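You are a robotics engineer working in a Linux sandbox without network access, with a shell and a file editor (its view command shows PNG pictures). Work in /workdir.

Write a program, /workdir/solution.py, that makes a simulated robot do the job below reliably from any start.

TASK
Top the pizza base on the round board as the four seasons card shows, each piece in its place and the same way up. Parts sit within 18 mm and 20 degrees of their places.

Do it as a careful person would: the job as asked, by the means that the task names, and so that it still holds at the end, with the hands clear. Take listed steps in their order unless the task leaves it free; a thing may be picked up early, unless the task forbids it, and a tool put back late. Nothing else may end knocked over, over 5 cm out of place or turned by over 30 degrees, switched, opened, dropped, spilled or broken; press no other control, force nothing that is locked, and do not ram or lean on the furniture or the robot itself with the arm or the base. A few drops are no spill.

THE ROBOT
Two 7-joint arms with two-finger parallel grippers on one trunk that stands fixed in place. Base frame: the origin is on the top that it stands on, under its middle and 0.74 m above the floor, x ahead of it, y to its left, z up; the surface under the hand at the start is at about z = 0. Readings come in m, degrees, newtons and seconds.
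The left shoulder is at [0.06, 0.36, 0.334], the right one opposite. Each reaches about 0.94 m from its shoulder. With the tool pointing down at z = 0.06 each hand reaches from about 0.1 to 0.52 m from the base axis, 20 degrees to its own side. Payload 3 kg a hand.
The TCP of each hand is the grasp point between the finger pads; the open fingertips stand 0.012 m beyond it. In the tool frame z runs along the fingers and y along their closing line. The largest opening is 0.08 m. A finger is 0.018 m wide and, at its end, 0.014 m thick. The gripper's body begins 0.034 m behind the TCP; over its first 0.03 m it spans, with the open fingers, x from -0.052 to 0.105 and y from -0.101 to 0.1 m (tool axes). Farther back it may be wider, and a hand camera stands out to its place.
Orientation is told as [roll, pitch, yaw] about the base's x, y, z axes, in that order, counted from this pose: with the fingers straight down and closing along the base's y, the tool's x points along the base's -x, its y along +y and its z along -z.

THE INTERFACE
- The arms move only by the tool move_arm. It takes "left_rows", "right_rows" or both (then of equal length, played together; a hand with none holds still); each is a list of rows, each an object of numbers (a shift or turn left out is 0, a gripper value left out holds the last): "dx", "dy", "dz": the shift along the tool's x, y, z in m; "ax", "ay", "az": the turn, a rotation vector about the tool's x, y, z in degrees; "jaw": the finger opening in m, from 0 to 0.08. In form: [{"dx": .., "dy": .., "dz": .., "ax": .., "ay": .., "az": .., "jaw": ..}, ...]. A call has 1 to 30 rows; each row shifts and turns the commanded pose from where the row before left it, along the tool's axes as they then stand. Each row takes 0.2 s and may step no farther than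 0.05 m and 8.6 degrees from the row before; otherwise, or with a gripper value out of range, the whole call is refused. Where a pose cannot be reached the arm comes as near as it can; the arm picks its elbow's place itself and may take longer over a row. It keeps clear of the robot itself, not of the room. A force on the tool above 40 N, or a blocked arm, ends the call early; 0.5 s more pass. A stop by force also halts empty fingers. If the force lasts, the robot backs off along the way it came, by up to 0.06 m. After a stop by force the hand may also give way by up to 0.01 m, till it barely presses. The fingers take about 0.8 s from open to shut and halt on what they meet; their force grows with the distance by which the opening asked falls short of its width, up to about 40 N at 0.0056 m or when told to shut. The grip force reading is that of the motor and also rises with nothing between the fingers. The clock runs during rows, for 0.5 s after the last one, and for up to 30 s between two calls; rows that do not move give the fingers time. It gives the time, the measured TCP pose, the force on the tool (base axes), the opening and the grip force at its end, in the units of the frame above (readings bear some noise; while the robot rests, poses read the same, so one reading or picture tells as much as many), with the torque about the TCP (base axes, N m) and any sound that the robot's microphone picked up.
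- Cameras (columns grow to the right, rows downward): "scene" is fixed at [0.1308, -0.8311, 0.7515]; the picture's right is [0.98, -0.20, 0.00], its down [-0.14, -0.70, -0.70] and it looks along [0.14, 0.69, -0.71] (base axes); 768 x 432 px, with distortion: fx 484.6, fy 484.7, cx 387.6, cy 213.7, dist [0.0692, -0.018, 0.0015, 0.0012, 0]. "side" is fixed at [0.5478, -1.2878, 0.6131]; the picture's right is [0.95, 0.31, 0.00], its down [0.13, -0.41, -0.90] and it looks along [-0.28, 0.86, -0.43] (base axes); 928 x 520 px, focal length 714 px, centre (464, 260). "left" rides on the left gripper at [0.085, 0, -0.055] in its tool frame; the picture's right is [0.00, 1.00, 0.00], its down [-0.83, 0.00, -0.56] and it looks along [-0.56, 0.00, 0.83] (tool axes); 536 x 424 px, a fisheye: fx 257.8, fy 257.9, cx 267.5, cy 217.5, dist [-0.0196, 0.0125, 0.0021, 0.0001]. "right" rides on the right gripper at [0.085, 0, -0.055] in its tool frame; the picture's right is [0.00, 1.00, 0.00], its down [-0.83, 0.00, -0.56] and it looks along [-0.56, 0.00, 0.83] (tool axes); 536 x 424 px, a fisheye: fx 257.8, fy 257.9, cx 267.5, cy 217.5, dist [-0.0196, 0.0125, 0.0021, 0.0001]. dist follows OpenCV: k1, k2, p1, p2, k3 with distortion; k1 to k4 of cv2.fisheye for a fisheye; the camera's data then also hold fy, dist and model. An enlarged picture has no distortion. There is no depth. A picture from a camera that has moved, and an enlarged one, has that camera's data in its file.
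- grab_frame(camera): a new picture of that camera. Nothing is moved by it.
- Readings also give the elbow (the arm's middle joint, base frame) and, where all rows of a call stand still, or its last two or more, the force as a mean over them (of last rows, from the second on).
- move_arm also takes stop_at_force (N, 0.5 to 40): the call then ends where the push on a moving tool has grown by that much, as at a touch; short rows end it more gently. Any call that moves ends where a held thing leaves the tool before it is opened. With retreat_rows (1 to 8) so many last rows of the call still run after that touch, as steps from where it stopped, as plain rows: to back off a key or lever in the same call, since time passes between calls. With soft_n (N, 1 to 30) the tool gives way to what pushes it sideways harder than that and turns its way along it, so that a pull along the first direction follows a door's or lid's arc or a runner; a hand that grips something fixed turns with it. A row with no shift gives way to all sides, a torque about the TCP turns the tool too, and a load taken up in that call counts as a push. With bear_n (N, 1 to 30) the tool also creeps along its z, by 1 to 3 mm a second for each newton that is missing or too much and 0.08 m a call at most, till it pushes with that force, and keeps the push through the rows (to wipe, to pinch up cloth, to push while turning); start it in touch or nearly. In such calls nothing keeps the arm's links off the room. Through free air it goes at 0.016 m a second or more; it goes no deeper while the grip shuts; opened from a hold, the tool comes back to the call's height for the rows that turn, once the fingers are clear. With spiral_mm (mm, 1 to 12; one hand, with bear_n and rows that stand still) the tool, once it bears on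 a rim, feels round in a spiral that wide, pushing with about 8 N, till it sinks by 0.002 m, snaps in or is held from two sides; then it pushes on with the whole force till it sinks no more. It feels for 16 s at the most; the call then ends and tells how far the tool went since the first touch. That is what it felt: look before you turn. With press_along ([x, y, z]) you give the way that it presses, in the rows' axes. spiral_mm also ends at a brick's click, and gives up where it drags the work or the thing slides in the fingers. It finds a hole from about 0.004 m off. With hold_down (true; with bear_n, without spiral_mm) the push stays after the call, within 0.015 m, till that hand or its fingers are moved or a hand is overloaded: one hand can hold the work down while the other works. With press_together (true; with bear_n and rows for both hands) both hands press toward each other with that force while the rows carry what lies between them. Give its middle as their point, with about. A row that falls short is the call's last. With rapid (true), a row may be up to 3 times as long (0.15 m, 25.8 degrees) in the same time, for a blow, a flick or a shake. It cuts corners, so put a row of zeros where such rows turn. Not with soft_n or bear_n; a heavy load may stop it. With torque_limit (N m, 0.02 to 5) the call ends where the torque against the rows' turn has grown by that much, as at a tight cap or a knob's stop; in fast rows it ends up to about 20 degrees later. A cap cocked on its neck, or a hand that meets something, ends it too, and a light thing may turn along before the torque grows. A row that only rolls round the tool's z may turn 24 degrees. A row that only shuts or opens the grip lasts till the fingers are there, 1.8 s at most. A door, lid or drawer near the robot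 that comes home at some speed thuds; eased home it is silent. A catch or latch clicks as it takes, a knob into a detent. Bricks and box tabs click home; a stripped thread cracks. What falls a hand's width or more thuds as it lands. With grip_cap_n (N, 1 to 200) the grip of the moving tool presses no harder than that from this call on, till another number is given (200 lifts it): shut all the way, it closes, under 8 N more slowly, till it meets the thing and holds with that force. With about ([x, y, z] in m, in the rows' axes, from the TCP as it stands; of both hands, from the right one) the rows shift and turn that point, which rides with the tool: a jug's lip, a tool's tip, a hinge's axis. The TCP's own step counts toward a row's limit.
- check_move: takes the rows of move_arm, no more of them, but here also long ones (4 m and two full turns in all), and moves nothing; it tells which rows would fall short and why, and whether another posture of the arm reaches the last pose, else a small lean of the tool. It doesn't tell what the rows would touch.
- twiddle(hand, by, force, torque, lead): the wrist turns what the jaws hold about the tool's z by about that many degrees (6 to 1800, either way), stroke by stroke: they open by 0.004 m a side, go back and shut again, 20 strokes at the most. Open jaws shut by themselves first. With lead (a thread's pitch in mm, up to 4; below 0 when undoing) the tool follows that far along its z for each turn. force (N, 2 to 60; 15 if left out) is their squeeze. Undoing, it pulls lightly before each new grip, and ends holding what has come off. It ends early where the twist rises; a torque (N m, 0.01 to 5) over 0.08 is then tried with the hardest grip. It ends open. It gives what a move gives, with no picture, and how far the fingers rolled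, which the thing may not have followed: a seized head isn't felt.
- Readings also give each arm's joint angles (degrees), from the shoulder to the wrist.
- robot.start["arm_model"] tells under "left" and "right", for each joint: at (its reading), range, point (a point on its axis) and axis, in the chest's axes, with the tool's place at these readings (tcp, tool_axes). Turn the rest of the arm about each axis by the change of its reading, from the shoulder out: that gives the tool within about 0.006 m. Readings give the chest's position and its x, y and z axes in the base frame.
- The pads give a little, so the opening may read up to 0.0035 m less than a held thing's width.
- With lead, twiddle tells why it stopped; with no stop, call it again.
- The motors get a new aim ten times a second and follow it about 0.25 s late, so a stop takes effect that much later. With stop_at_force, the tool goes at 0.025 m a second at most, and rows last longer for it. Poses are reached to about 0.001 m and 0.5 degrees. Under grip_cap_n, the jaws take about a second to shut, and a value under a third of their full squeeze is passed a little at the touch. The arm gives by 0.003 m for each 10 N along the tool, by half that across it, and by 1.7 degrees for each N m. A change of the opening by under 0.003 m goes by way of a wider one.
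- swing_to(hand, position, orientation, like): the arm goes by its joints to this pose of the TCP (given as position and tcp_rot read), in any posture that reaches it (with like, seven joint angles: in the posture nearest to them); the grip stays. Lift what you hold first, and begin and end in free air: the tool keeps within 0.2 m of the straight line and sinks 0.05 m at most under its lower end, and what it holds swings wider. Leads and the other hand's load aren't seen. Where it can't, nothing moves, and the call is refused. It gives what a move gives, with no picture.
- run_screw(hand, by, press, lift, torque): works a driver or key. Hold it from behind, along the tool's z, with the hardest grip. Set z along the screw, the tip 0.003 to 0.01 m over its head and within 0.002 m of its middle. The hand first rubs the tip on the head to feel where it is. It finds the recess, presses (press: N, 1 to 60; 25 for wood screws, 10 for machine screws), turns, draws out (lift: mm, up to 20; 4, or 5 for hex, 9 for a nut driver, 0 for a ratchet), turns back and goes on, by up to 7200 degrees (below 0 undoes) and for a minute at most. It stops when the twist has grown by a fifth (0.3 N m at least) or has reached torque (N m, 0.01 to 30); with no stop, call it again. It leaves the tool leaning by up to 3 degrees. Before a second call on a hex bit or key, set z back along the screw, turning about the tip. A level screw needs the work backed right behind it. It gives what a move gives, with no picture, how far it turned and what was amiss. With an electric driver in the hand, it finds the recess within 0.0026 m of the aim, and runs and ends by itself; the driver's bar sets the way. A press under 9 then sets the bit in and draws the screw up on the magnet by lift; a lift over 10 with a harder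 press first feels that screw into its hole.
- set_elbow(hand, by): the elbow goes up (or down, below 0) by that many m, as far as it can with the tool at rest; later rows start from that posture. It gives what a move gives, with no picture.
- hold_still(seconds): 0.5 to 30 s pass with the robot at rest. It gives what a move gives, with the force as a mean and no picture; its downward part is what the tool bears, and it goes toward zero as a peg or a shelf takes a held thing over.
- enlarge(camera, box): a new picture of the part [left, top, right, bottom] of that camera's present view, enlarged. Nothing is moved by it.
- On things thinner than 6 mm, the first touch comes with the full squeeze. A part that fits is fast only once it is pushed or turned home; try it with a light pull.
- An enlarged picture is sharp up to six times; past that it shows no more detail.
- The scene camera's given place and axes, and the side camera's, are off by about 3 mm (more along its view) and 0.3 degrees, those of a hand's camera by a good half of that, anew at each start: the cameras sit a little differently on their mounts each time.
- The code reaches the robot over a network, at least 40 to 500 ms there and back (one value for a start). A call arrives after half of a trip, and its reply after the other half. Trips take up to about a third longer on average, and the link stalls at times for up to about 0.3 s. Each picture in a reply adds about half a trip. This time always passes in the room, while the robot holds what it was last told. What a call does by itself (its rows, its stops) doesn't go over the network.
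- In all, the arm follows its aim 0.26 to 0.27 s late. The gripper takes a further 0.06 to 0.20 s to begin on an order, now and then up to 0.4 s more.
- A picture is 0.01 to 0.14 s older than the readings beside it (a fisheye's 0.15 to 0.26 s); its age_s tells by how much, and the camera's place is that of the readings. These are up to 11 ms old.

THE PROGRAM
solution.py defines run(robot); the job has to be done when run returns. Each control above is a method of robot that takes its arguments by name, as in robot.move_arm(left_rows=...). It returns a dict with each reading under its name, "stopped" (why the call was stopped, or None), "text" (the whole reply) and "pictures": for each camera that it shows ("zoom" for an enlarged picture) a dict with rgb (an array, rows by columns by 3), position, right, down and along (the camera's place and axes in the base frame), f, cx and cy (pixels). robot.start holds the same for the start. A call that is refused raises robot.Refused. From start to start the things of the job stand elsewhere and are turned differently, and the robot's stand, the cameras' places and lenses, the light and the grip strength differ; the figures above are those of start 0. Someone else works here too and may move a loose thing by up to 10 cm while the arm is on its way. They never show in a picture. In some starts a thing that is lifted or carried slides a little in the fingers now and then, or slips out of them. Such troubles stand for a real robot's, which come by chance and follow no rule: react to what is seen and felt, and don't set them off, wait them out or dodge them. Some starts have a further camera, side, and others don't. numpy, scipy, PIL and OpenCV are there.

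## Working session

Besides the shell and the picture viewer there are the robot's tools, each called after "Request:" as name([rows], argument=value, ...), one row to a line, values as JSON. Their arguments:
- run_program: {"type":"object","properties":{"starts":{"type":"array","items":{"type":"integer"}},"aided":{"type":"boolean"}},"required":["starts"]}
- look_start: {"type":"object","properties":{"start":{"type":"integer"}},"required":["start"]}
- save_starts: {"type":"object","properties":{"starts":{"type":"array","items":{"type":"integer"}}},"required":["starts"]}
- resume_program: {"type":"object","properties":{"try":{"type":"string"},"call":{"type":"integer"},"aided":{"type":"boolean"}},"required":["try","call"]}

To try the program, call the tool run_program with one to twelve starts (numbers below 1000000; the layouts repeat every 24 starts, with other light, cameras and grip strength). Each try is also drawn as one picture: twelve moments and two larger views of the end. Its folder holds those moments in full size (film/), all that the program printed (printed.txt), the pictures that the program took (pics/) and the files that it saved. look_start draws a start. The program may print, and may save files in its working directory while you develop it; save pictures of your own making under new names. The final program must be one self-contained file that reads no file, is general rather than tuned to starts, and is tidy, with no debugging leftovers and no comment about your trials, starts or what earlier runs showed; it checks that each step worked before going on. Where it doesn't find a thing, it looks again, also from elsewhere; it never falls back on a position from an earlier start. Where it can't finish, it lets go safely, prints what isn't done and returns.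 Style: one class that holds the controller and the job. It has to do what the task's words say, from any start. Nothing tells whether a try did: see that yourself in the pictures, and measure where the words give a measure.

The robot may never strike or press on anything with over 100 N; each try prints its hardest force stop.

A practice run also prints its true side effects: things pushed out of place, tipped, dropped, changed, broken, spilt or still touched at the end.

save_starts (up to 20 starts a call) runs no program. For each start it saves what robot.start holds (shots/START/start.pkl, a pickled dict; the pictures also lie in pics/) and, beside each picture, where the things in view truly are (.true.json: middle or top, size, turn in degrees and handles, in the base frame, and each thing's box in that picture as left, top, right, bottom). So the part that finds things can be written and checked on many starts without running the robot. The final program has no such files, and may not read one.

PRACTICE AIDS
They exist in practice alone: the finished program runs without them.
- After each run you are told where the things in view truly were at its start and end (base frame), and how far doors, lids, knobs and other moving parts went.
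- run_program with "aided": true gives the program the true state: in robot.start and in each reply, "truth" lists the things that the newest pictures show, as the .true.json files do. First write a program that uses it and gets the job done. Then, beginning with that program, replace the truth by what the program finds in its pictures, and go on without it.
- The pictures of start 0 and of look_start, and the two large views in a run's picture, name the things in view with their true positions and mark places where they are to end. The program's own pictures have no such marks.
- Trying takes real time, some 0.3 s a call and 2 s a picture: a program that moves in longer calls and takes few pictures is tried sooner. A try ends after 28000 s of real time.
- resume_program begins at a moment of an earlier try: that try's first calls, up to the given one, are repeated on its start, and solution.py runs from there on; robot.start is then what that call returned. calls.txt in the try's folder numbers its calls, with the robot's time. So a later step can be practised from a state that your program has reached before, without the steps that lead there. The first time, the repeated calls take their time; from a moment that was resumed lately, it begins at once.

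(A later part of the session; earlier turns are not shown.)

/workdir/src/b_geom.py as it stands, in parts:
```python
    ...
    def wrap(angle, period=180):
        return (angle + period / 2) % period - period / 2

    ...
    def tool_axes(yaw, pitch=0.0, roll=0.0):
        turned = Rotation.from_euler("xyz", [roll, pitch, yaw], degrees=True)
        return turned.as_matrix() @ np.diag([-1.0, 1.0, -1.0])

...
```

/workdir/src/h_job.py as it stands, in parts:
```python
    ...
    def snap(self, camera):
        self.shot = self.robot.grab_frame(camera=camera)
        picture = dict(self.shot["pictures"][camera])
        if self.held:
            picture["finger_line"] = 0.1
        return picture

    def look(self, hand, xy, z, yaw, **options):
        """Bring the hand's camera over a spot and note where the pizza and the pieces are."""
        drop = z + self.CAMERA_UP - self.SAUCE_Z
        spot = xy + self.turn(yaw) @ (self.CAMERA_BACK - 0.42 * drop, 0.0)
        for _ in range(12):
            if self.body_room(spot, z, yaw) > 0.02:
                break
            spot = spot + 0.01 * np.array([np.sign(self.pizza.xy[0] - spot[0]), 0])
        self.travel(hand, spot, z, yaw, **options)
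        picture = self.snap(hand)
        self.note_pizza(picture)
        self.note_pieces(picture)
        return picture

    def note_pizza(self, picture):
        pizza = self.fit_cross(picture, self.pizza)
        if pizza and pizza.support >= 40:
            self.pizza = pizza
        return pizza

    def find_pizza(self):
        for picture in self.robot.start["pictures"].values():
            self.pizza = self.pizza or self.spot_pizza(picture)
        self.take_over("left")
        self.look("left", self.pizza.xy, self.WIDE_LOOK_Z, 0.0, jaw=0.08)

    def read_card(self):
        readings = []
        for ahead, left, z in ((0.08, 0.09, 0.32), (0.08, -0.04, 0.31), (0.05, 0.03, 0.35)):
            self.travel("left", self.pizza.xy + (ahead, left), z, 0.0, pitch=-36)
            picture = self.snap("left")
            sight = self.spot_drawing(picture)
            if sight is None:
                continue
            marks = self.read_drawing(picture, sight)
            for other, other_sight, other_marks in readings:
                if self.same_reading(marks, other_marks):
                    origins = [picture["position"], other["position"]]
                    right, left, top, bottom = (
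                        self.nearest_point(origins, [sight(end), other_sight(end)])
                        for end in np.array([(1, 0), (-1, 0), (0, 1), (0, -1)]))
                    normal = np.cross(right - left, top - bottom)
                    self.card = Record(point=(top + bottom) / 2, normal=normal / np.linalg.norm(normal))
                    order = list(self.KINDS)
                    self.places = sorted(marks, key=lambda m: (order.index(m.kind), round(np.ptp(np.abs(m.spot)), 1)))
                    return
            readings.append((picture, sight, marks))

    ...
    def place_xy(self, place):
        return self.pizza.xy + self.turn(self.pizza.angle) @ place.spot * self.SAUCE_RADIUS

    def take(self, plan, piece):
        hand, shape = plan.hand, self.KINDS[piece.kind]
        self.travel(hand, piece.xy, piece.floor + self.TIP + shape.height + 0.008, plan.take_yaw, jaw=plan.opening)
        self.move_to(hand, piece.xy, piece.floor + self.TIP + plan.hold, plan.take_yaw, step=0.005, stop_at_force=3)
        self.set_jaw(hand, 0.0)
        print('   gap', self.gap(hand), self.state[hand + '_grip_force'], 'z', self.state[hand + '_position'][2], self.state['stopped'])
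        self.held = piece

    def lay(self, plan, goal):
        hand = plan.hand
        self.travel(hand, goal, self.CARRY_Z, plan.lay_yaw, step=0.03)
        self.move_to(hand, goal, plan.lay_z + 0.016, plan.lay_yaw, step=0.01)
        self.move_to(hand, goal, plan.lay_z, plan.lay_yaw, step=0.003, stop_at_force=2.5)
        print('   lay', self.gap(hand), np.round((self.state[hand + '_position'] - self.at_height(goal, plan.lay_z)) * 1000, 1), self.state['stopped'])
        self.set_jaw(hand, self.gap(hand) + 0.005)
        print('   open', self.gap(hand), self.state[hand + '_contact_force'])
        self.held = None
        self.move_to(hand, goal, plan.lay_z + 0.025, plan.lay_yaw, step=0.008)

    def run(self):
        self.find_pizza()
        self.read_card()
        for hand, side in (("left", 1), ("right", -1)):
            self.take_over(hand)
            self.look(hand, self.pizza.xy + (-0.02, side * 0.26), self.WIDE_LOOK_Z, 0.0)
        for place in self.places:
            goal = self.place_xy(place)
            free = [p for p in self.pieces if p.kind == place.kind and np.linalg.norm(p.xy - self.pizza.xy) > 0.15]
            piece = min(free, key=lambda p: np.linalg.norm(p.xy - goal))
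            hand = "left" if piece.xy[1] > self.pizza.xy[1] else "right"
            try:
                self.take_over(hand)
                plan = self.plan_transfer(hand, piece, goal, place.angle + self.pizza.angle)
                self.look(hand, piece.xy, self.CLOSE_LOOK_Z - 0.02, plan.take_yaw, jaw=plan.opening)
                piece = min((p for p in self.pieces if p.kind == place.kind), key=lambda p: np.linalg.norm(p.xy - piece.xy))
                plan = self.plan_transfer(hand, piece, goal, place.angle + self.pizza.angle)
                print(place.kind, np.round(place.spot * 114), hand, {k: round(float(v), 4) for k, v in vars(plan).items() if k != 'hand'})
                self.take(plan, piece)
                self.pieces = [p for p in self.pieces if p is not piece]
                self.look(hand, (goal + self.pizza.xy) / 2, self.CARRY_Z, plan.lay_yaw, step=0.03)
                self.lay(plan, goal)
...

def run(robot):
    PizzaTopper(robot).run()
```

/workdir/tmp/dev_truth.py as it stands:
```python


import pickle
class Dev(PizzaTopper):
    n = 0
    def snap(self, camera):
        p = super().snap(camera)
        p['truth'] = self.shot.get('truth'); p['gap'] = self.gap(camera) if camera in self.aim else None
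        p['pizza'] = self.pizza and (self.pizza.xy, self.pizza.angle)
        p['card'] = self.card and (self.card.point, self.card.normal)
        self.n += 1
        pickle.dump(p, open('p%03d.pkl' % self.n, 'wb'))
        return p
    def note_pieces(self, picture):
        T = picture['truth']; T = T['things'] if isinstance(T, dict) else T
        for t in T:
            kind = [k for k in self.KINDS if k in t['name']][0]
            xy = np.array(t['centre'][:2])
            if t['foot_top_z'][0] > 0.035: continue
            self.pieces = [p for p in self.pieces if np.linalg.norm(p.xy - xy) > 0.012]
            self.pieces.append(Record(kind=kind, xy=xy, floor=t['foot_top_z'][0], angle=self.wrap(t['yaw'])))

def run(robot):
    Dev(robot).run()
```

```bash
cd /workdir; cat > src/a_head.py <<'E'
"""Top a pizza base as the card behind it shows.

Lengths are in metres and angles in degrees, in the robot's base frame. A hand's pose is
(x, y, z, yaw, lean), where a positive lean tips the hand's top away from its camera.
"""
from types import SimpleNamespace as Record

import cv2
import numpy as np
from scipy.optimize import least_squares
from scipy.spatial.transform import Rotation


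class PizzaTopper:
    """Reads the card, finds the pizza and the toppings, and lays them one by one."""

    # The toppings in the card's order: half length, half width, height, the height of the
    # waist where the pads bear, how far above its foot the fingertips may end, and the squeeze (N).
    KINDS = {
        "mozzarella": Record(long=0.019, short=0.019, height=0.013, waist=0.0065, hold=0.002, force=4),
        "sausage": Record(long=0.015, short=0.015, height=0.012, waist=0.008, hold=0.004, force=8),
        "olive": Record(long=0.0125, short=0.0095, height=0.018, waist=0.009, hold=0.0055, force=8),
        "mushroom": Record(long=0.016, short=0.016, height=0.016, waist=0.009, hold=0.0055, force=8),
        "tomato": Record(long=0.015, short=0.015, height=0.017, waist=0.006, hold=0.003, force=8),
    }

    # The pizza on its board, and the trays.
    SAUCE_RADIUS, RIM_FOOT, RIM_RADIUS, BOARD_RADIUS = 0.114, 0.112, 0.140, 0.150
    STRIP_HALF_WIDTH = 0.004
    TRAY_Z, BOARD_Z, SAUCE_Z, STRIP_Z, RIM_Z = 0.008, 0.012, 0.020, 0.0255, 0.0315

    # The hand: fingertips beyond the TCP, a finger's section, and points as ahead, left and up from the TCP.
    TIP, FINGER_WIDTH, FINGER_THICKNESS = 0.012, 0.018, 0.014
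    CAMERA = np.array([-0.085, 0.0, 0.055])
    BODY = np.array([(x, y, z) for x, z in ((-0.024, 0.034), (0.024, 0.034), (0.035, 0.1))
                     for y in (-0.102, -0.05, 0.05, 0.102)]
                    + [(x, y, 0.042) for x in (-0.105, -0.07, 0.052) for y in (-0.02, 0.02)] + [(0.06, 0, 0.26)])
    # The arm: the wrist's axis lies this far behind the TCP and this far to the shoulder's side.
    WRIST_BACK, WRIST_ASIDE = 0.207, 0.088
    FOLDED, STRETCHED = 0.222, 0.69       # the comfortable range from shoulder to wrist
    SHOULDERS = {"left": np.array([0.06, 0.36, 0.334]), "right": np.array([0.06, -0.36, 0.334])}
    # The robot's own uprights, the two arm bases and the stand between them: x, y, radius.
    UPRIGHTS = np.array([(0.06, 0.36, 0.075), (0.06, -0.36, 0.075), (0.03, 0.0, 0.06)])

    CARRY_Z, CLOSE_LOOK_Z, WIDE_LOOK_Z, PARK_Z = 0.072, 0.11, 0.20, 0.27
    GOOD_SHIFT, GOOD_TURN = 0.009, 12     # a piece that lies worse than this is laid again
    TRIES_PER_PLACE = 6

    class Setback(Exception):
        """A step did not work; the job can go on after a new look."""

    def __init__(self, robot):
        self.robot = robot
        self.state = robot.start
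        self.aim = {hand: self.measured_pose(hand) for hand in self.SHOULDERS}
        self.pizza = None       # its middle, and the direction of the strip that points to the card
        self.card = None        # a point on its face, and the face's normal
        self.places = []
        self.pieces = []
        self.held = None

E
cat > src/f_motion.py <<'E'
    # ------------------------------------------------------------------ moving

    def measured_pose(self, hand):
        roll, pitch, yaw = self.state[hand + "_tcp_rot"]
        return np.array(self.state[hand + "_position"], float), self.tool_axes(yaw, pitch, roll)

    def pose(self, hand):
        """The commanded pose, with the yaw counted within half a turn of the arm's bearing."""
        position, axes = self.aim[hand]
        ahead, bearing = -axes[:, 0], self.bearing(hand, position)
        yaw = bearing + self.wrap(np.degrees(np.arctan2(ahead[1], ahead[0])) - bearing, 360)
        return np.array([*position, yaw, -np.degrees(np.arcsin(ahead[2]))])

    def bearing(self, hand, point):
        dx, dy = point[:2] - self.SHOULDERS[hand][:2]
        return np.degrees(np.arctan2(dy, dx))

    def gap(self, hand):
        return self.state[hand + "_finger_gap"]

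    def rows(self, hand, poses, step, turn_step):
        """Rows that lead straight through these poses, and where each row ends."""
        position, axes = self.aim[hand]
        rows, ends = [], []
        for pose in poses:
            shift = pose[:3] - position
            turn = Rotation.from_matrix(axes.T @ self.tool_axes(*pose[3:])).as_rotvec(degrees=True)
            count = int(np.ceil(max(np.linalg.norm(shift) / step, np.linalg.norm(turn) / turn_step) - 1e-3))
            for _ in range(count):
                rows.append(dict(zip(("dx", "dy", "dz", "ax", "ay", "az"),
                                     (np.r_[axes.T @ shift, turn] / count).tolist())))
                position = position + shift / count
                axes = axes @ Rotation.from_rotvec(turn / count, degrees=True).as_matrix()
                ends.append((position, axes))
        return (rows, ends) if rows else ([{"dz": 0.0}], [self.aim[hand]])

    def in_reach(self, hand, poses):
        rows, _ = self.rows(hand, poses, 1.0, 90)
        return "fall short" not in self.robot.check_move(**{hand + "_rows": rows[:30]})["text"]

    def move(self, hand, poses, step=0.04, jaw=None, **options):
        """Go through these poses. False if the hand was stopped or fell short."""
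        rows, ends = self.rows(hand, poses, step, 8)
        if jaw is not None:
            rows[0]["jaw"] = float(np.clip(jaw, 0, 0.08))
        for first in range(0, len(rows), 30):
            self.state = self.robot.move_arm(**{hand + "_rows": rows[first:first + 30]}, **options)
            self.aim[hand] = ends[first:first + 30][-1]
            if self.state["stopped"] or np.linalg.norm(self.measured_pose(hand)[0] - self.aim[hand][0]) > 0.012:
                self.aim[hand] = self.measured_pose(hand)
                return False
        return True

    @staticmethod
    def lifted(pose, rise):
        return pose + (0, 0, rise, 0, 0)

    def stretch(self, hand, pose):
        """The distance from shoulder to wrist that this pose asks for."""
        up = -self.tool_axes(*pose[3:])[:, 2]
        span = pose[:3] + self.WRIST_BACK * up - self.SHOULDERS[hand]
        return np.hypot(span @ up, np.linalg.norm(np.cross(span, up)) - self.WRIST_ASIDE)

    def eased(self, hand, pose):
        """The pose with as much more lean as the arm needs so near its own base."""
        pose = np.array(pose, float)
        while (self.stretch(hand, pose) < self.FOLDED and pose[4] < 38
               and abs(pose[3] - self.bearing(hand, pose)) < 65):
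            pose[4] += 2
        return pose

    def route(self, hand, start, goal):
        """Poses that rise, cross over and sink to the goal. Where the straight way would brush
        the card or the robot's uprights, the hand turns over the middle of the table."""
        level = max(min(start[2], goal[2]), self.CARRY_Z)
        corners = [self.lifted(pose, max(level - pose[2], 0)) for pose in (start, goal)]
        room = [self.body_room(pose) for pose in np.linspace(*corners, 12)]
        if min(room) < min(0.02, room[0], room[-1]) - 0.002:
            corners[1:1] = [np.r_[np.clip(pose[0], 0.28, 0.42), pose[1:]] for pose in corners]
        poses = [corners[0]]
        for a, b in zip(corners, corners[1:]):
            count = int(max(np.linalg.norm((b - a)[:3]) / 0.12, abs(b - a)[3] / 90)) + 1
            poses += list(np.linspace(a, b, count + 1)[1:])
        if not self.held:
            poses = [self.eased(hand, pose) for pose in poses[:-1]] + poses[-1:]
        return poses + [goal]

    def travel(self, hand, goal, **options):
        poses = self.route(hand, self.pose(hand), goal)
        if not self.move(hand, poses, step=0.03 if self.held else 0.04, **options):
            raise self.Setback(f"the {hand} hand stopped on its way: {self.state['stopped']}")

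    def park(self, hand):
        goal = np.array([0.33, self.SHOULDERS[hand][1], self.PARK_Z, 0, 0])
        if self.pizza:
            goal[1] = self.pizza.xy[1] + 0.39 * np.sign(goal[1])
        if np.linalg.norm(self.aim[hand][0] - goal[:3]) > 0.02:
            self.travel(hand, self.eased(hand, goal), jaw=0.06)

    def make_way_for(self, hand):
        self.park("right" if hand == "left" else "left")

E
cat > src/g_plan.py <<'E'
    # ------------------------------------------------------------------ planning a grip

    def on_hand(self, pose, points):
        """Points given as ahead, left and up from the TCP, in the base frame."""
        return pose[:3] + points * (-1, 1, -1) @ self.tool_axes(*pose[3:]).T

    def body_room(self, pose):
        """How far the gripper's body stays from the card's plane and the robot's uprights."""
        body = self.on_hand(pose, self.BODY)
        room = (np.linalg.norm(body[:, None, :2] - self.UPRIGHTS[:, :2], axis=-1) - self.UPRIGHTS[:, 2]).min()
        return min(room, ((body - self.card.point) @ self.card.normal).min()) if self.card else room

    def relief(self, points, floor=0.0):
        """The height of the board and the bare pizza under these points; elsewhere, the floor."""
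        local = (points - self.pizza.xy) @ self.turn(self.pizza.angle)
        radius = np.linalg.norm(local, axis=-1)
        height = np.where(np.abs(local).min(-1) < self.STRIP_HALF_WIDTH, self.STRIP_Z, self.SAUCE_Z)
        height = np.maximum(height, np.minimum(self.SAUCE_Z + 1.1 * (radius - self.RIM_FOOT), self.RIM_Z))
        return np.select([radius < self.RIM_RADIUS, radius < self.BOARD_RADIUS], [height, self.BOARD_Z], floor)

    def distance_to(self, piece, points):
        """How far these points lie outside a piece's outline."""
        shape = self.KINDS[piece.kind]
        local = np.abs((points - piece.xy) @ self.turn(piece.angle))
        local[..., 0] = np.maximum(local[..., 0] - (shape.long - shape.short), 0)
        return np.linalg.norm(local, axis=-1) - shape.short

    def grip_pose(self, xy, tips_z, yaw, lean):
        """The pose that has the fingertips' lowest edge at a height, with the pads round a spot."""
        sine, cosine = np.sin(np.radians(lean)), np.cos(np.radians(lean))
        half = self.FINGER_WIDTH / 2
        ahead = self.TIP * sine - 0.7 * half * min(2 * sine, 1)
        return np.array([*(xy + self.turn(yaw) @ (ahead, 0)), tips_z + self.TIP * cosine + half * sine, yaw, lean])

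    def finger_prints(self, pose, width, opening, margin=0.0):
        """Points of the fingertips' undersides as they open from a width."""
        ahead = np.linspace(-1, 1, 5) * self.FINGER_WIDTH / 2
        side = np.linspace(width / 2, opening / 2 + self.FINGER_THICKNESS + margin, 6)
        points = np.stack(np.meshgrid(ahead, np.r_[side, -side], -self.TIP), -1).reshape(-1, 3)
        prints = self.on_hand(pose, points)
        prints[:, :2] += np.sign(points[:, :1]) * margin * self.turn(pose[3])[:, 0]
        return prints

    def rate_grip(self, hand, xy, floor, yaw, lean, width, opening, others):
        """The cost of having the fingers round a spot in this way, and how high above the floor
        the fingertips have to stay there."""
        pose = self.grip_pose(xy, floor, yaw, lean)
        away = abs(yaw - self.bearing(hand, xy))
        stretch = self.stretch(hand, np.r_[pose[:2], self.CARRY_Z, yaw, lean])
        if away > 105 or not self.FOLDED - 0.035 < stretch < self.STRETCHED or (room := self.body_room(pose)) < 0.004:
            return np.inf, 0.0
        prints = [self.finger_prints(pose, width, opening, margin) for margin in (0.0, 0.0015, 0.003)]
        rises = [max((self.relief(p[:, :2], floor) - p[:, 2]).max(), 0) for p in prints]
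        free = min((self.distance_to(other, prints[0][:, :2]).min() for other in others), default=1.0)
        # Other people's things stand beyond the trays.
        spread = np.abs(self.on_hand(pose, self.BODY)[:, 1] - self.pizza.xy[1]).max()
        cost = (max(0.005 - free, 0) * 700 + max(-free, 0) * 3000 + np.mean(rises) * 400
                + max(0.025 - room, 0) * 200 + max(spread - 0.40, 0) * 60 + max(self.FOLDED - stretch, 0) * 100
                + (max(away - 70, 0) / 30) ** 2 + abs(yaw) / 150)
        return cost, rises[1]

    def plan_transfer(self, hand, piece, goal, goal_angle):
        """Choose the hand's lean, its yaw for taking and for laying a piece, and the grip's height."""
        shape = self.KINDS[piece.kind]
        goal_floor = float(self.relief(goal, self.TRAY_Z))

        def best(xy, floor, yaws, lean, width, slacks):
            near = [p for p in self.pieces if p is not piece and np.linalg.norm(p.xy - xy) < 0.075]
            options = []
            for slack, extra in slacks:
                for yaw in yaws:
                    cost, rise = self.rate_grip(hand, xy, floor, yaw, lean, width, width + slack, near)
                    options.append((cost + extra, rise, yaw, width + slack))
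            return min(options)

        if shape.long == shape.short:
            every = np.arange(-180, 180, 4.0)
            grips = [(0.0, 2 * shape.short, every, every)]
        else:
            halves = np.array([-360, -180, 0, 180])
            grips = [(penalty, 2 * radius, piece.angle + across + halves, goal_angle + across + halves)
                     for penalty, radius, across in ((0.0, shape.short, 0), (2.0, shape.long, 90))]
        plan = Record(cost=np.inf)
        for lean in range(0, 40, 6):
            for penalty, width, take_yaws, lay_yaws in grips:
                if penalty + lean / 12 >= plan.cost:
                    continue
                take_cost, take_rise, take_yaw, opening = best(
                    piece.xy, piece.floor, take_yaws, lean, width, [(0.014, 0), (0.007, 2)])
                if take_cost >= plan.cost:
                    continue
                lay_cost, lay_rise, lay_yaw, _ = best(goal, goal_floor, lay_yaws, lean, width, [(0.004, 0)])
                cost = penalty + lean / 12 + take_cost + lay_cost
                if cost < plan.cost:
                    hold = max(take_rise + 0.0005, min(lay_rise + 0.0005, shape.hold - lean * 0.0001), 0.0015)
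                    plan = Record(cost=cost, hand=hand, lean=lean, width=width, opening=opening, hold=hold,
                                  take_yaw=take_yaw, lay_yaw=lay_yaw,
                                  lay_z=goal_floor + max(hold, lay_rise) + 0.0005)
        return plan

E
python3 - <<'E'
s=open('/workdir/src/h_job.py').read()
a=s.index('    def look(self'); b=s.index('    def note_pizza')
s=s[:a]+'''    def view_pose(self, hand, xy, z, yaw, lean=None):
        """A pose from which the hand's camera has this spot in the middle of its clear view."""
        for tilt in range(0, 40, 5) if lean is None else [lean]:
            camera = self.on_hand(np.array([0, 0, z, 0, tilt]), self.CAMERA)
            ahead = camera[0] + (camera[2] - self.SAUCE_Z) * np.tan(np.radians(22 - tilt))
            pose = np.array([*(xy - self.turn(yaw) @ (ahead, 0)), z, yaw, tilt])
            for _ in range(15):
                if self.body_room(pose) < 0.02:
                    pose[0] += 0.01 * np.sign(0.35 - pose[0])
            if self.stretch(hand, pose) > self.FOLDED or abs(yaw - self.bearing(hand, pose)) > 65:
                break
        return pose

    def look(self, hand, xy, z, yaw=0.0, lean=None, **options):
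        """Bring the hand's camera over a spot and note where the pizza and the pieces are."""
        self.travel(hand, self.view_pose(hand, xy, z, yaw, lean), **options)
        picture = self.snap(hand)
        self.note_pizza(picture)
        self.note_pieces(picture)
        return picture

'''+s[b:]
s=s.replace('self.take_over','self.make_way_for').replace('self.travel("left", self.pizza.xy + (ahead, left), z, 0.0, pitch=-36)','self.travel("left", np.array([*(self.pizza.xy + (ahead, left)), z, 0, -36]))')
a=s.index('    def take(self'); b=s.index('def run(robot)')
s=s[:a]+'''    def take(self, plan, piece):
        hand, shape = plan.hand, self.KINDS[piece.kind]

        def pose(tips_z):
            return self.grip_pose(piece.xy, tips_z, plan.take_yaw, plan.lean)

        self.travel(hand, pose(piece.floor + shape.height + 0.008), jaw=plan.opening)
        self.move(hand, [pose(piece.floor + 0.004)], step=0.005, stop_at_force=3)
        self.move(hand, [pose(-0.002)], step=0.002, stop_at_force=2.5)
        floor = self.state[hand + "_position"][2] - pose(0)[2]
        self.move(hand, [pose(floor + plan.hold)])
        self.move(hand, [], jaw=0.0, grip_cap_n=shape.force)
        print('   floor %.4f' % floor, 'gap', self.gap(hand), self.state[hand + '_grip_force'], np.round((self.state[hand + '_position'] - pose(floor + plan.hold)[:3]) * 1000, 1), self.state['stopped'], self.state[hand + '_joint angles'])
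        self.held = piece

    def lay(self, plan, goal):
        hand = plan.hand
        pose = self.grip_pose(goal, plan.lay_z, plan.lay_yaw, plan.lean)
        self.travel(hand, self.lifted(pose, 0.018))
        self.move(hand, [pose], step=0.003, stop_at_force=2.5)
        print('   lay', self.gap(hand), np.round((self.state[hand + '_position'] - pose[:3]) * 1000, 1), bool(self.state['stopped']))
        self.move(hand, [], jaw=max(self.gap(hand) + 0.004, plan.width + 0.003))
        self.held = None
        self.move(hand, [self.lifted(pose, 0.02)], step=0.008)
        self.move(hand, [], jaw=plan.width + 0.02)

    def run(self):
        self.find_pizza()
        self.read_card()
        for hand, side in (("left", 1), ("right", -1)):
            self.make_way_for(hand)
            self.look(hand, self.pizza.xy + (-0.02, side * 0.26), self.WIDE_LOOK_Z)
        self.places.sort(key=lambda p: (list(self.KINDS).index(p.kind), round(np.ptp(np.abs(p.spot)), 1), p.spot[1]))
        for place in self.places:
            goal = self.place_xy(place)
            free = [p for p in self.pieces if p.kind == place.kind and np.linalg.norm(p.xy - self.pizza.xy) > 0.15]
            if not free: continue
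            piece = min(free, key=lambda p: np.linalg.norm(p.xy - goal))
            hand = "left" if piece.xy[1] > self.pizza.xy[1] else "right"
            try:
                self.make_way_for(hand)
                plan = self.plan_transfer(hand, piece, goal, place.angle + self.pizza.angle)
                self.look(hand, piece.xy, self.CLOSE_LOOK_Z, plan.take_yaw, jaw=plan.opening)
                piece = min((p for p in self.pieces if p.kind == place.kind), key=lambda p: np.linalg.norm(p.xy - piece.xy))
                plan = self.plan_transfer(hand, piece, goal, place.angle + self.pizza.angle)
                print(place.kind[:4], np.round(place.spot * 114), hand, np.round(piece.xy, 3), ' '.join('%s %.3g' % (k, v) for k, v in vars(plan).items() if k not in ('hand', 'width', 'opening')))
                self.take(plan, piece)
                self.pieces = [p for p in self.pieces if p is not piece]
                self.look(hand, (goal + self.pizza.xy) / 2, self.CARRY_Z, plan.lay_yaw, plan.lean)
                self.lay(plan, goal)
                self.look(hand, (goal + self.pizza.xy) / 2, self.CLOSE_LOOK_Z, plan.lay_yaw)
            except self.Setback as e:
                print('SETBACK', e, self.pose(hand).round(3))
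                self.held = None
                self.look(hand, self.aim[hand][0][:2], self.CLOSE_LOOK_Z, self.pose(hand)[3], jaw=0.06)
        for hand in ("right", "left"):
            self.make_way_for(hand)
            self.look(hand, self.pizza.xy, self.WIDE_LOOK_Z)
            self.look(hand, self.pizza.xy + (-0.055, -0.055), self.CLOSE_LOOK_Z)
        self.park(hand)


'''+s[b:]
open('/workdir/src/h_job.py','w').write(s)
E
cat src/[a-h]_*.py tmp/dev_truth.py > solution.py; python3 -m py_compile solution.py
cat > tmp/log.sh <<'E'
cat $1/printed.txt | tr -d "'" | cut -c1-200 | paste -s | sed 's/\t \+/ | /g; s/\t/\n/g'
E
```

```text
(no output)
```

Request:
run_program(starts=[0], aided=true)

```text
start 0: the program ran to its end; ended at 441 s after 282 calls; force stops 0; side effects: none; picture: runs/013_start0/film.png
truly, at the start (base frame, m): mozzarella slice middle [0.226, -0.477, 0.015], turned -89.0 degrees; sausage slice middle [0.292, -0.476, 0.014], turned -52.0 degrees; sausage slice middle [0.358, -0.475, 0.014], turned -15.0 degrees; sausage slice middle [0.424, -0.473, 0.014], turned 22.0 degrees; mozzarella slice middle [0.273, 0.114, 0.015], turned -31.0 degrees; black olive middle [0.339, 0.113, 0.017], turned 6.0 degrees; black olive middle [0.405, 0.111, 0.017], turned 43.0 degrees; black olive middle [0.471, 0.109, 0.017], turned 80.0 degrees; mozzarella slice middle [0.268, 0.05, 0.015], turned 29.0 degrees; mushroom cap middle [0.334, 0.049, 0.016], turned 66.0 degrees; mushroom cap middle [0.4, 0.047, 0.016], turned 103.0 degrees; mushroom cap middle [0.466, 0.046, 0.016], turned 140.0 degrees; mozzarella slice middle [0.228, -0.413, 0.015], turned 91.0 degrees; tomato half middle [0.294, -0.412, 0.016], turned 128.0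 degrees; tomato half middle [0.36, -0.411, 0.016], turned 165.0 degrees; tomato half middle [0.426, -0.409, 0.016], turned -158.0 degrees
truly, at the end (base frame, m): mozzarella slice middle [0.323, -0.152, 0.026], turned -40.0 degrees; sausage slice middle [0.442, -0.215, 0.026], turned -24.0 degrees; sausage slice middle [0.379, -0.27, 0.026], turned 57.0 degrees; sausage slice middle [0.418, -0.252, 0.026], turned -14.0 degrees; mozzarella slice middle [0.387, -0.152, 0.026], turned -31.0 degrees; black olive middle [0.383, -0.101, 0.029], turned -89.0 degrees; black olive middle [0.417, -0.123, 0.029], turned -88.0 degrees; black olive middle [0.443, -0.159, 0.029], turned 93.0 degrees; mozzarella slice middle [0.386, -0.221, 0.026], turned 31.0 degrees; mushroom cap middle [0.295, -0.119, 0.028], turned 30.0 degrees; mushroom cap middle [0.271, -0.158, 0.028], turned 111.0 degrees; mushroom cap middle [0.329, -0.1, 0.028], turned 28.0 degrees; mozzarella slice middle [0.321, -0.218, 0.026], turned 135.0 degrees; tomato half middle [0.294, -0.245, 0.028], turned 144.0 degrees; tomato half middle [0.326, -0.273, 0.028], turned -110.0 degrees; tomato half middle [0.27, -0.216, 0.028], turned -162.0 degrees
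_yaw 72 lay_z 0.0276
   floor 0.0083 gap 0.0285 5.2 [-0.5  0.3 -0.2] None [-19.3, 15.2, 2.3, 166.6, 15.7, -1.9, -32.7]
   lay 0.0285 [-1.4  0.  -0.2] False
saus [ 85. -26.] right [ 0.292 -0.476] cost 3.72 lean 12 hold 0.0028 take_yaw -16 lay_yaw 12 lay_z 0.026
   floor 0.0082 gap 0.0271 7.4 [0.6 0.3 0.4] None [-24.4, 10.2, -3.1, 170.2, -9.6, 11.7, -1.9]
   lay 0.0271 [-0.   0.4 -0.7] True
oliv [63. 63.] left [0.405 0.111] cost 4.58 lean 18 hold 0.00269 take_yaw 43 lay_yaw -88 lay_z 0.0232
   floor 0.0084 gap 0.0177 8.3 [ 0.4 -0.4  0.2] None [-9.1, 28.3, 36.2, 145.8, 1.5, 17.7, 65.9]
   lay 0.0177 [-0.7  0.5  0.3] False
oliv [86. 26.] left [0.471 0.109] cost 4.58 lean 0 hold 0.0055 take_yaw -10 lay_yaw 2.73 lay_z 0.026
   floor 0.0082 gap 0.0244 4.9 [-1.   0.7 -0.9] None [-2.2, 30.6, 27.4, 136.2, -41.4, 20.8, 51.0]
   lay 0.0244 [-0.3 -0.1 -0. ] False
oliv [26. 86.] left [0.339 0.112] cost 3.01 lean 0 hold 0.0055 take_yaw 6 lay_yaw -88.7 lay_z 0.026
   floor 0.0082 gap 0.0179 4.8 [-0.2  0.  -0.5] None [11.3, 20.5, 19.8, 154.5, -46.7, 9.4, 82.5]
   lay 0.0179 [ 1.3 -0.9  0.2] False
mush [-63.  63.] left [0.334 0.048] cost 0.24 lean 0 hold 0.0015 take_yaw 0 lay_yaw -36 lay_z 0.022
   floor 0.0082 gap 0.03 9.2 [ 0.   1.  -0.3] None [14.4, 25.4, 24.8, 147.1, -47.1, 14.1, 83.0]
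   lay 0.0303 [0.5 1.2 0.8] False
mush [-85.  26.] left [0.4   0.047] cost 2.48 lean 0 hold 0.0055 take_yaw 0 lay_yaw 8 lay_z 0.026
   floor 0.0082 gap 0.0305 7.8 [-0.9  0.5 -0.5] None [9.3, 28.5, 26.4, 139.8, -41.6, 18.7, 72.9]
   lay 0.0305 [-1.3  0.3 -0.4] False
mush [-26.  86.] left [0.466 0.045] cost 4.42 lean 0 hold 0.0055 take_yaw 0 lay_yaw -112 lay_z 0.0296
   floor 0.0083 gap 0.0302 8.4 [ 0.4  0.  -0.6] None [7.0, 33.3, 26.2, 130.2, -37.0, 23.5, 63.9]
   lay 0.0302 [ 0.3  0.6 -0.7] False
toma [-64. -63.] right [ 0.294 -0.412] cost 1.63 lean 18 hold 0.0015 take_yaw 0 lay_yaw 16 lay_z 0.022
   floor 0.0082 gap 0.0288 8.3 [-0.7  0.1  0.3] None [-14.9, 9.7, 1.0, 169.9, -14.1, 18.4, 0.2]
   lay 0.0288 [-1.   1.7 -0.2] True
toma [-26. -85.] right [ 0.36  -0.411] cost 4.26 lean 18 hold 0.0015 take_yaw 0 lay_yaw 84 lay_z 0.026
   floor 0.0084 gap 0.0286 8.3 [-0.6  0.3 -0.1] None [-14.1, 14.3, 3.8, 159.1, -9.6, 24.6, -0.8]
   lay 0.0286 [-0.3 -0.1 -0.2] False
toma [-86. -26.] right [ 0.426 -0.409] cost 3.73 lean 18 hold 0.0015 take_yaw 0 lay_yaw -4 lay_z 0.026
   floor 0.0083 gap 0.0288 6.0 [0.4 0.1 0.4] None [-9.5, 19.5, 1.9, 147.7, -6.0, 30.7, -1.9]
   lay 0.0288 [-0.4 -0.6 -0.7] False
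```

```bash
cd /workdir && ls -la . src tmp runs && cat src/a_head.py src/b_geom.py
```

```text
.:
total 72
drwxr-xr-x  9 agent agent  4096 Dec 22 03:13 .
drwxr-xr-x 22 root  root   4096 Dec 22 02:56 ..
drwxr-xr-x  2 agent agent  4096 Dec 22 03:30 __pycache__
drwxr-xr-x  2 agent agent  4096 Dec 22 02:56 pics
drwxr-xr-x 16 agent agent  4096 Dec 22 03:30 runs
drwxr-xr-x 26 agent agent  4096 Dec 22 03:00 shots
-rw-r--r--  1 agent agent 33448 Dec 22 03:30 solution.py
drwxr-xr-x  2 agent agent  4096 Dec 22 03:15 src
drwxr-xr-x  3 agent agent  4096 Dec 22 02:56 start0
drwxr-xr-x  2 agent agent  4096 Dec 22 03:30 tmp

runs:
total 64
drwxr-xr-x 16 agent agent 4096 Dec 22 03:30 .
drwxr-xr-x  9 agent agent 4096 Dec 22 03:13 ..
drwxr-xr-x  3 agent agent 4096 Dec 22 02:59 002_start1
drwxr-xr-x  4 agent agent 4096 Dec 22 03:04 004_start0
drwxr-xr-x  4 agent agent 4096 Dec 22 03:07 005_start0
drwxr-xr-x  4 agent agent 4096 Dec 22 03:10 006_start19
drwxr-xr-x  4 agent agent 4096 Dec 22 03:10 006_start21
drwxr-xr-x  4 agent agent 4096 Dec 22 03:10 006_start5
drwxr-xr-x  4 agent agent 4096 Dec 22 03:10 006_start7
drwxr-xr-x  4 agent agent 4096 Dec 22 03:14 007_start0
drwxr-xr-x  4 agent agent 4096 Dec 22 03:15 008_start0
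drwxr-xr-x  4 agent agent 4096 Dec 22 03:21 009_start0
drwxr-xr-x  4 agent agent 4096 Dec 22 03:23 010_start0
drwxr-xr-x  4 agent agent 4096 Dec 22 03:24 011_start0
drwxr-xr-x  4 agent agent 4096 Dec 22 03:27 012_start0
drwxr-xr-x  4 agent agent 4096 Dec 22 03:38 013_start0

src:
total 52
drwxr-xr-x 2 agent agent 4096 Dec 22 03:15 .
drwxr-xr-x 9 agent agent 4096 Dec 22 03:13 ..
-rw-r--r-- 1 agent agent 3162 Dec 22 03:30 a_head.py
-rw-r--r-- 1 agent agent 3144 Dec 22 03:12 b_geom.py
-rw-r--r-- 1 agent agent 3200 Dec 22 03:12 c_pizza.py
-rw-r--r-- 1 agent agent 4735 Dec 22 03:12 d_card.py
-rw-r--r-- 1 agent agent 5118 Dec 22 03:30 f_motion.py
-rw-r--r-- 1 agent agent 6067 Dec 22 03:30 g_plan.py
-rw-r--r-- 1 agent agent 7045 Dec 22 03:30 h_job.py

tmp:
total 27996
drwxr-xr-x 2 agent agent    4096 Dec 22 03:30 .
drwxr-xr-x 9 agent agent    4096 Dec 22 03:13 ..
-rw-r--r-- 1 agent agent 1284747 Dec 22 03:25 a.png
-rw-r--r-- 1 agent agent  658745 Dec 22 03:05 b.png
-rw-r--r-- 1 agent agent    2295 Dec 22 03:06 base.py
-rw-r--r-- 1 agent agent    1740 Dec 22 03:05 cam.py
-rw-r--r-- 1 agent agent     977 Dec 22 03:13 dev_truth.py
-rw-r--r-- 1 agent agent      89 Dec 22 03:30 log.sh
-rw-r--r-- 1 agent agent 3743224 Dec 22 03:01 m_left0.png
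-rw-r--r-- 1 agent agent 3675004 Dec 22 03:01 m_left1.png
-rw-r--r-- 1 agent agent 3943216 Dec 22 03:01 m_right0.png
-rw-r--r-- 1 agent agent 3954731 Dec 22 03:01 m_right1.png
-rw-r--r-- 1 agent agent 5730340 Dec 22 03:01 m_scene0.png
-rw-r--r-- 1 agent agent 5617265 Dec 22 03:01 m_scene1.png
-rw-r--r-- 1 agent agent     999 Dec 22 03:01 mont.py
-rw-r--r-- 1 agent agent      33 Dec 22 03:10 runs.sh
-rw-r--r-- 1 agent agent     377 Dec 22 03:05 show.py
-rw-r--r-- 1 agent agent    1162 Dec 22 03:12 t1.py
-rw-r--r-- 1 agent agent     495 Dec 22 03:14 t2.py
"""Top a pizza base as the card behind it shows.

Lengths are in metres and angles in degrees, in the robot's base frame. A hand's pose is
(x, y, z, yaw, lean), where a positive lean tips the hand's top away from its camera.
"""
from types import SimpleNamespace as Record

import cv2
import numpy as np
from scipy.optimize import least_squares
from scipy.spatial.transform import Rotation


class PizzaTopper:
    """Reads the card, finds the pizza and the toppings, and lays them one by one."""

    # The toppings in the card's order: half length, half width, height, the height of the
    # waist where the pads bear, how far above its foot the fingertips may end, and the squeeze (N).
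    KINDS = {
        "mozzarella": Record(long=0.019, short=0.019, height=0.013, waist=0.0065, hold=0.002, force=4),
        "sausage": Record(long=0.015, short=0.015, height=0.012, waist=0.008, hold=0.004, force=8),
        "olive": Record(long=0.0125, short=0.0095, height=0.018, waist=0.009, hold=0.0055, force=8),
        "mushroom": Record(long=0.016, short=0.016, height=0.016, waist=0.009, hold=0.0055, force=8),
        "tomato": Record(long=0.015, short=0.015, height=0.017, waist=0.006, hold=0.003, force=8),
    }

    # The pizza on its board, and the trays.
    SAUCE_RADIUS, RIM_FOOT, RIM_RADIUS, BOARD_RADIUS = 0.114, 0.112, 0.140, 0.150
    STRIP_HALF_WIDTH = 0.004
    TRAY_Z, BOARD_Z, SAUCE_Z, STRIP_Z, RIM_Z = 0.008, 0.012, 0.020, 0.0255, 0.0315

    # The hand: fingertips beyond the TCP, a finger's section, and points as ahead, left and up from the TCP.
    TIP, FINGER_WIDTH, FINGER_THICKNESS = 0.012, 0.018, 0.014
    CAMERA = np.array([-0.085, 0.0, 0.055])
    BODY = np.array([(x, y, z) for x, z in ((-0.024, 0.034), (0.024, 0.034), (0.035, 0.1))
                     for y in (-0.102, -0.05, 0.05, 0.102)]
                    + [(x, y, 0.042) for x in (-0.105, -0.07, 0.052) for y in (-0.02, 0.02)] + [(0.06, 0, 0.26)])
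    # The arm: the wrist's axis lies this far behind the TCP and this far to the shoulder's side.
    WRIST_BACK, WRIST_ASIDE = 0.207, 0.088
    FOLDED, STRETCHED = 0.222, 0.69       # the comfortable range from shoulder to wrist
    SHOULDERS = {"left": np.array([0.06, 0.36, 0.334]), "right": np.array([0.06, -0.36, 0.334])}
    # The robot's own uprights, the two arm bases and the stand between them: x, y, radius.
    UPRIGHTS = np.array([(0.06, 0.36, 0.075), (0.06, -0.36, 0.075), (0.03, 0.0, 0.06)])

    CARRY_Z, CLOSE_LOOK_Z, WIDE_LOOK_Z, PARK_Z = 0.072, 0.11, 0.20, 0.27
    GOOD_SHIFT, GOOD_TURN = 0.009, 12     # a piece that lies worse than this is laid again
    TRIES_PER_PLACE = 6

    class Setback(Exception):
        """A step did not work; the job can go on after a new look."""

    def __init__(self, robot):
        self.robot = robot
        self.state = robot.start
        self.aim = {hand: self.measured_pose(hand) for hand in self.SHOULDERS}
        self.pizza = None       # its middle, and the direction of the strip that points to the card
        self.card = None        # a point on its face, and the face's normal
        self.places = []
        self.pieces = []
        self.held = None

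    # ------------------------------------------------------------------ geometry

    @staticmethod
    def turn(angle):
        c, s = np.cos(np.radians(angle)), np.sin(np.radians(angle))
        return np.array([[c, -s], [s, c]])

    @staticmethod
    def wrap(angle, period=180):
        return (angle + period / 2) % period - period / 2

    @staticmethod
    def at_height(xy, z):
        xy = np.asarray(xy, float)
        return np.concatenate([xy, np.broadcast_to(z, xy.shape[:-1])[..., None]], -1)

    @staticmethod
    def tool_axes(yaw, pitch=0.0, roll=0.0):
        turned = Rotation.from_euler("xyz", [roll, pitch, yaw], degrees=True)
        return turned.as_matrix() @ np.diag([-1.0, 1.0, -1.0])

    @staticmethod
    def camera_axes(picture):
        return np.array([picture["right"], picture["down"], picture["along"]], float)

    def project(self, picture, points):
        """The pixels of these points, and whether each is in clear view."""
        x, y, z = np.moveaxis((points - picture["position"]) @ self.camera_axes(picture).T, -1, 0)
        seen = z > 0.01
        z = np.maximum(z, 0.01)
        a, b = x / z, y / z
        k = picture.get("dist")
        if picture.get("model") == "fisheye":
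            r = np.hypot(a, b) + 1e-9
            t = np.arctan(r)
            seen &= (t < 1.05) & (b < picture.get("finger_line", 0.22))
            scale = t * np.polyval([k[3], k[2], k[1], k[0], 1], t * t) / r
            a, b = a * scale, b * scale
        elif k is not None:
            r2 = a * a + b * b
            seen &= r2 < 1.5
            scale = np.polyval([k[4], k[1], k[0], 1], r2)
            a, b = (a * scale + 2 * k[2] * a * b + k[3] * (r2 + 2 * a * a),
                    b * scale + 2 * k[3] * a * b + k[2] * (r2 + 2 * b * b))
        u, v = picture["f"] * a + picture["cx"], picture.get("fy", picture["f"]) * b + picture["cy"]
        rows, columns = picture["rgb"].shape[:2]
        seen &= (u >= 1) & (u < columns - 2) & (v >= 1) & (v < rows - 2)
        return u.astype(np.float32), v.astype(np.float32), seen

    def sample(self, picture, points):
        """The colours at a two-dimensional array of points, and whether each is in view."""
        u, v, seen = self.project(picture, points)
        colours = cv2.remap(picture["rgb"].astype(np.float32), u, v, cv2.INTER_LINEAR,
                            borderMode=cv2.BORDER_REPLICATE)
        return colours, seen

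    @staticmethod
    def grid(x_range, y_range, step):
        return np.stack(np.meshgrid(np.arange(*x_range, step), np.arange(*y_range, step), indexing="ij"), -1)

    @staticmethod
    def tones(colours):
        """Redness, yellowness and lightness, as logarithms, so that shade changes only the last."""
        r, g, b = np.moveaxis(np.log(colours + 8.0), -1, 0)
        return np.stack([r - g, g - b, (r + g) / 2], -1)

    @staticmethod
    def nearest_point(origins, directions):
        """Where these rays come closest to each other."""
        across = [np.eye(3) - np.outer(d, d) / (d @ d) for d in directions]
        return np.linalg.solve(sum(across), sum(m @ o for m, o in zip(across, origins)))
```

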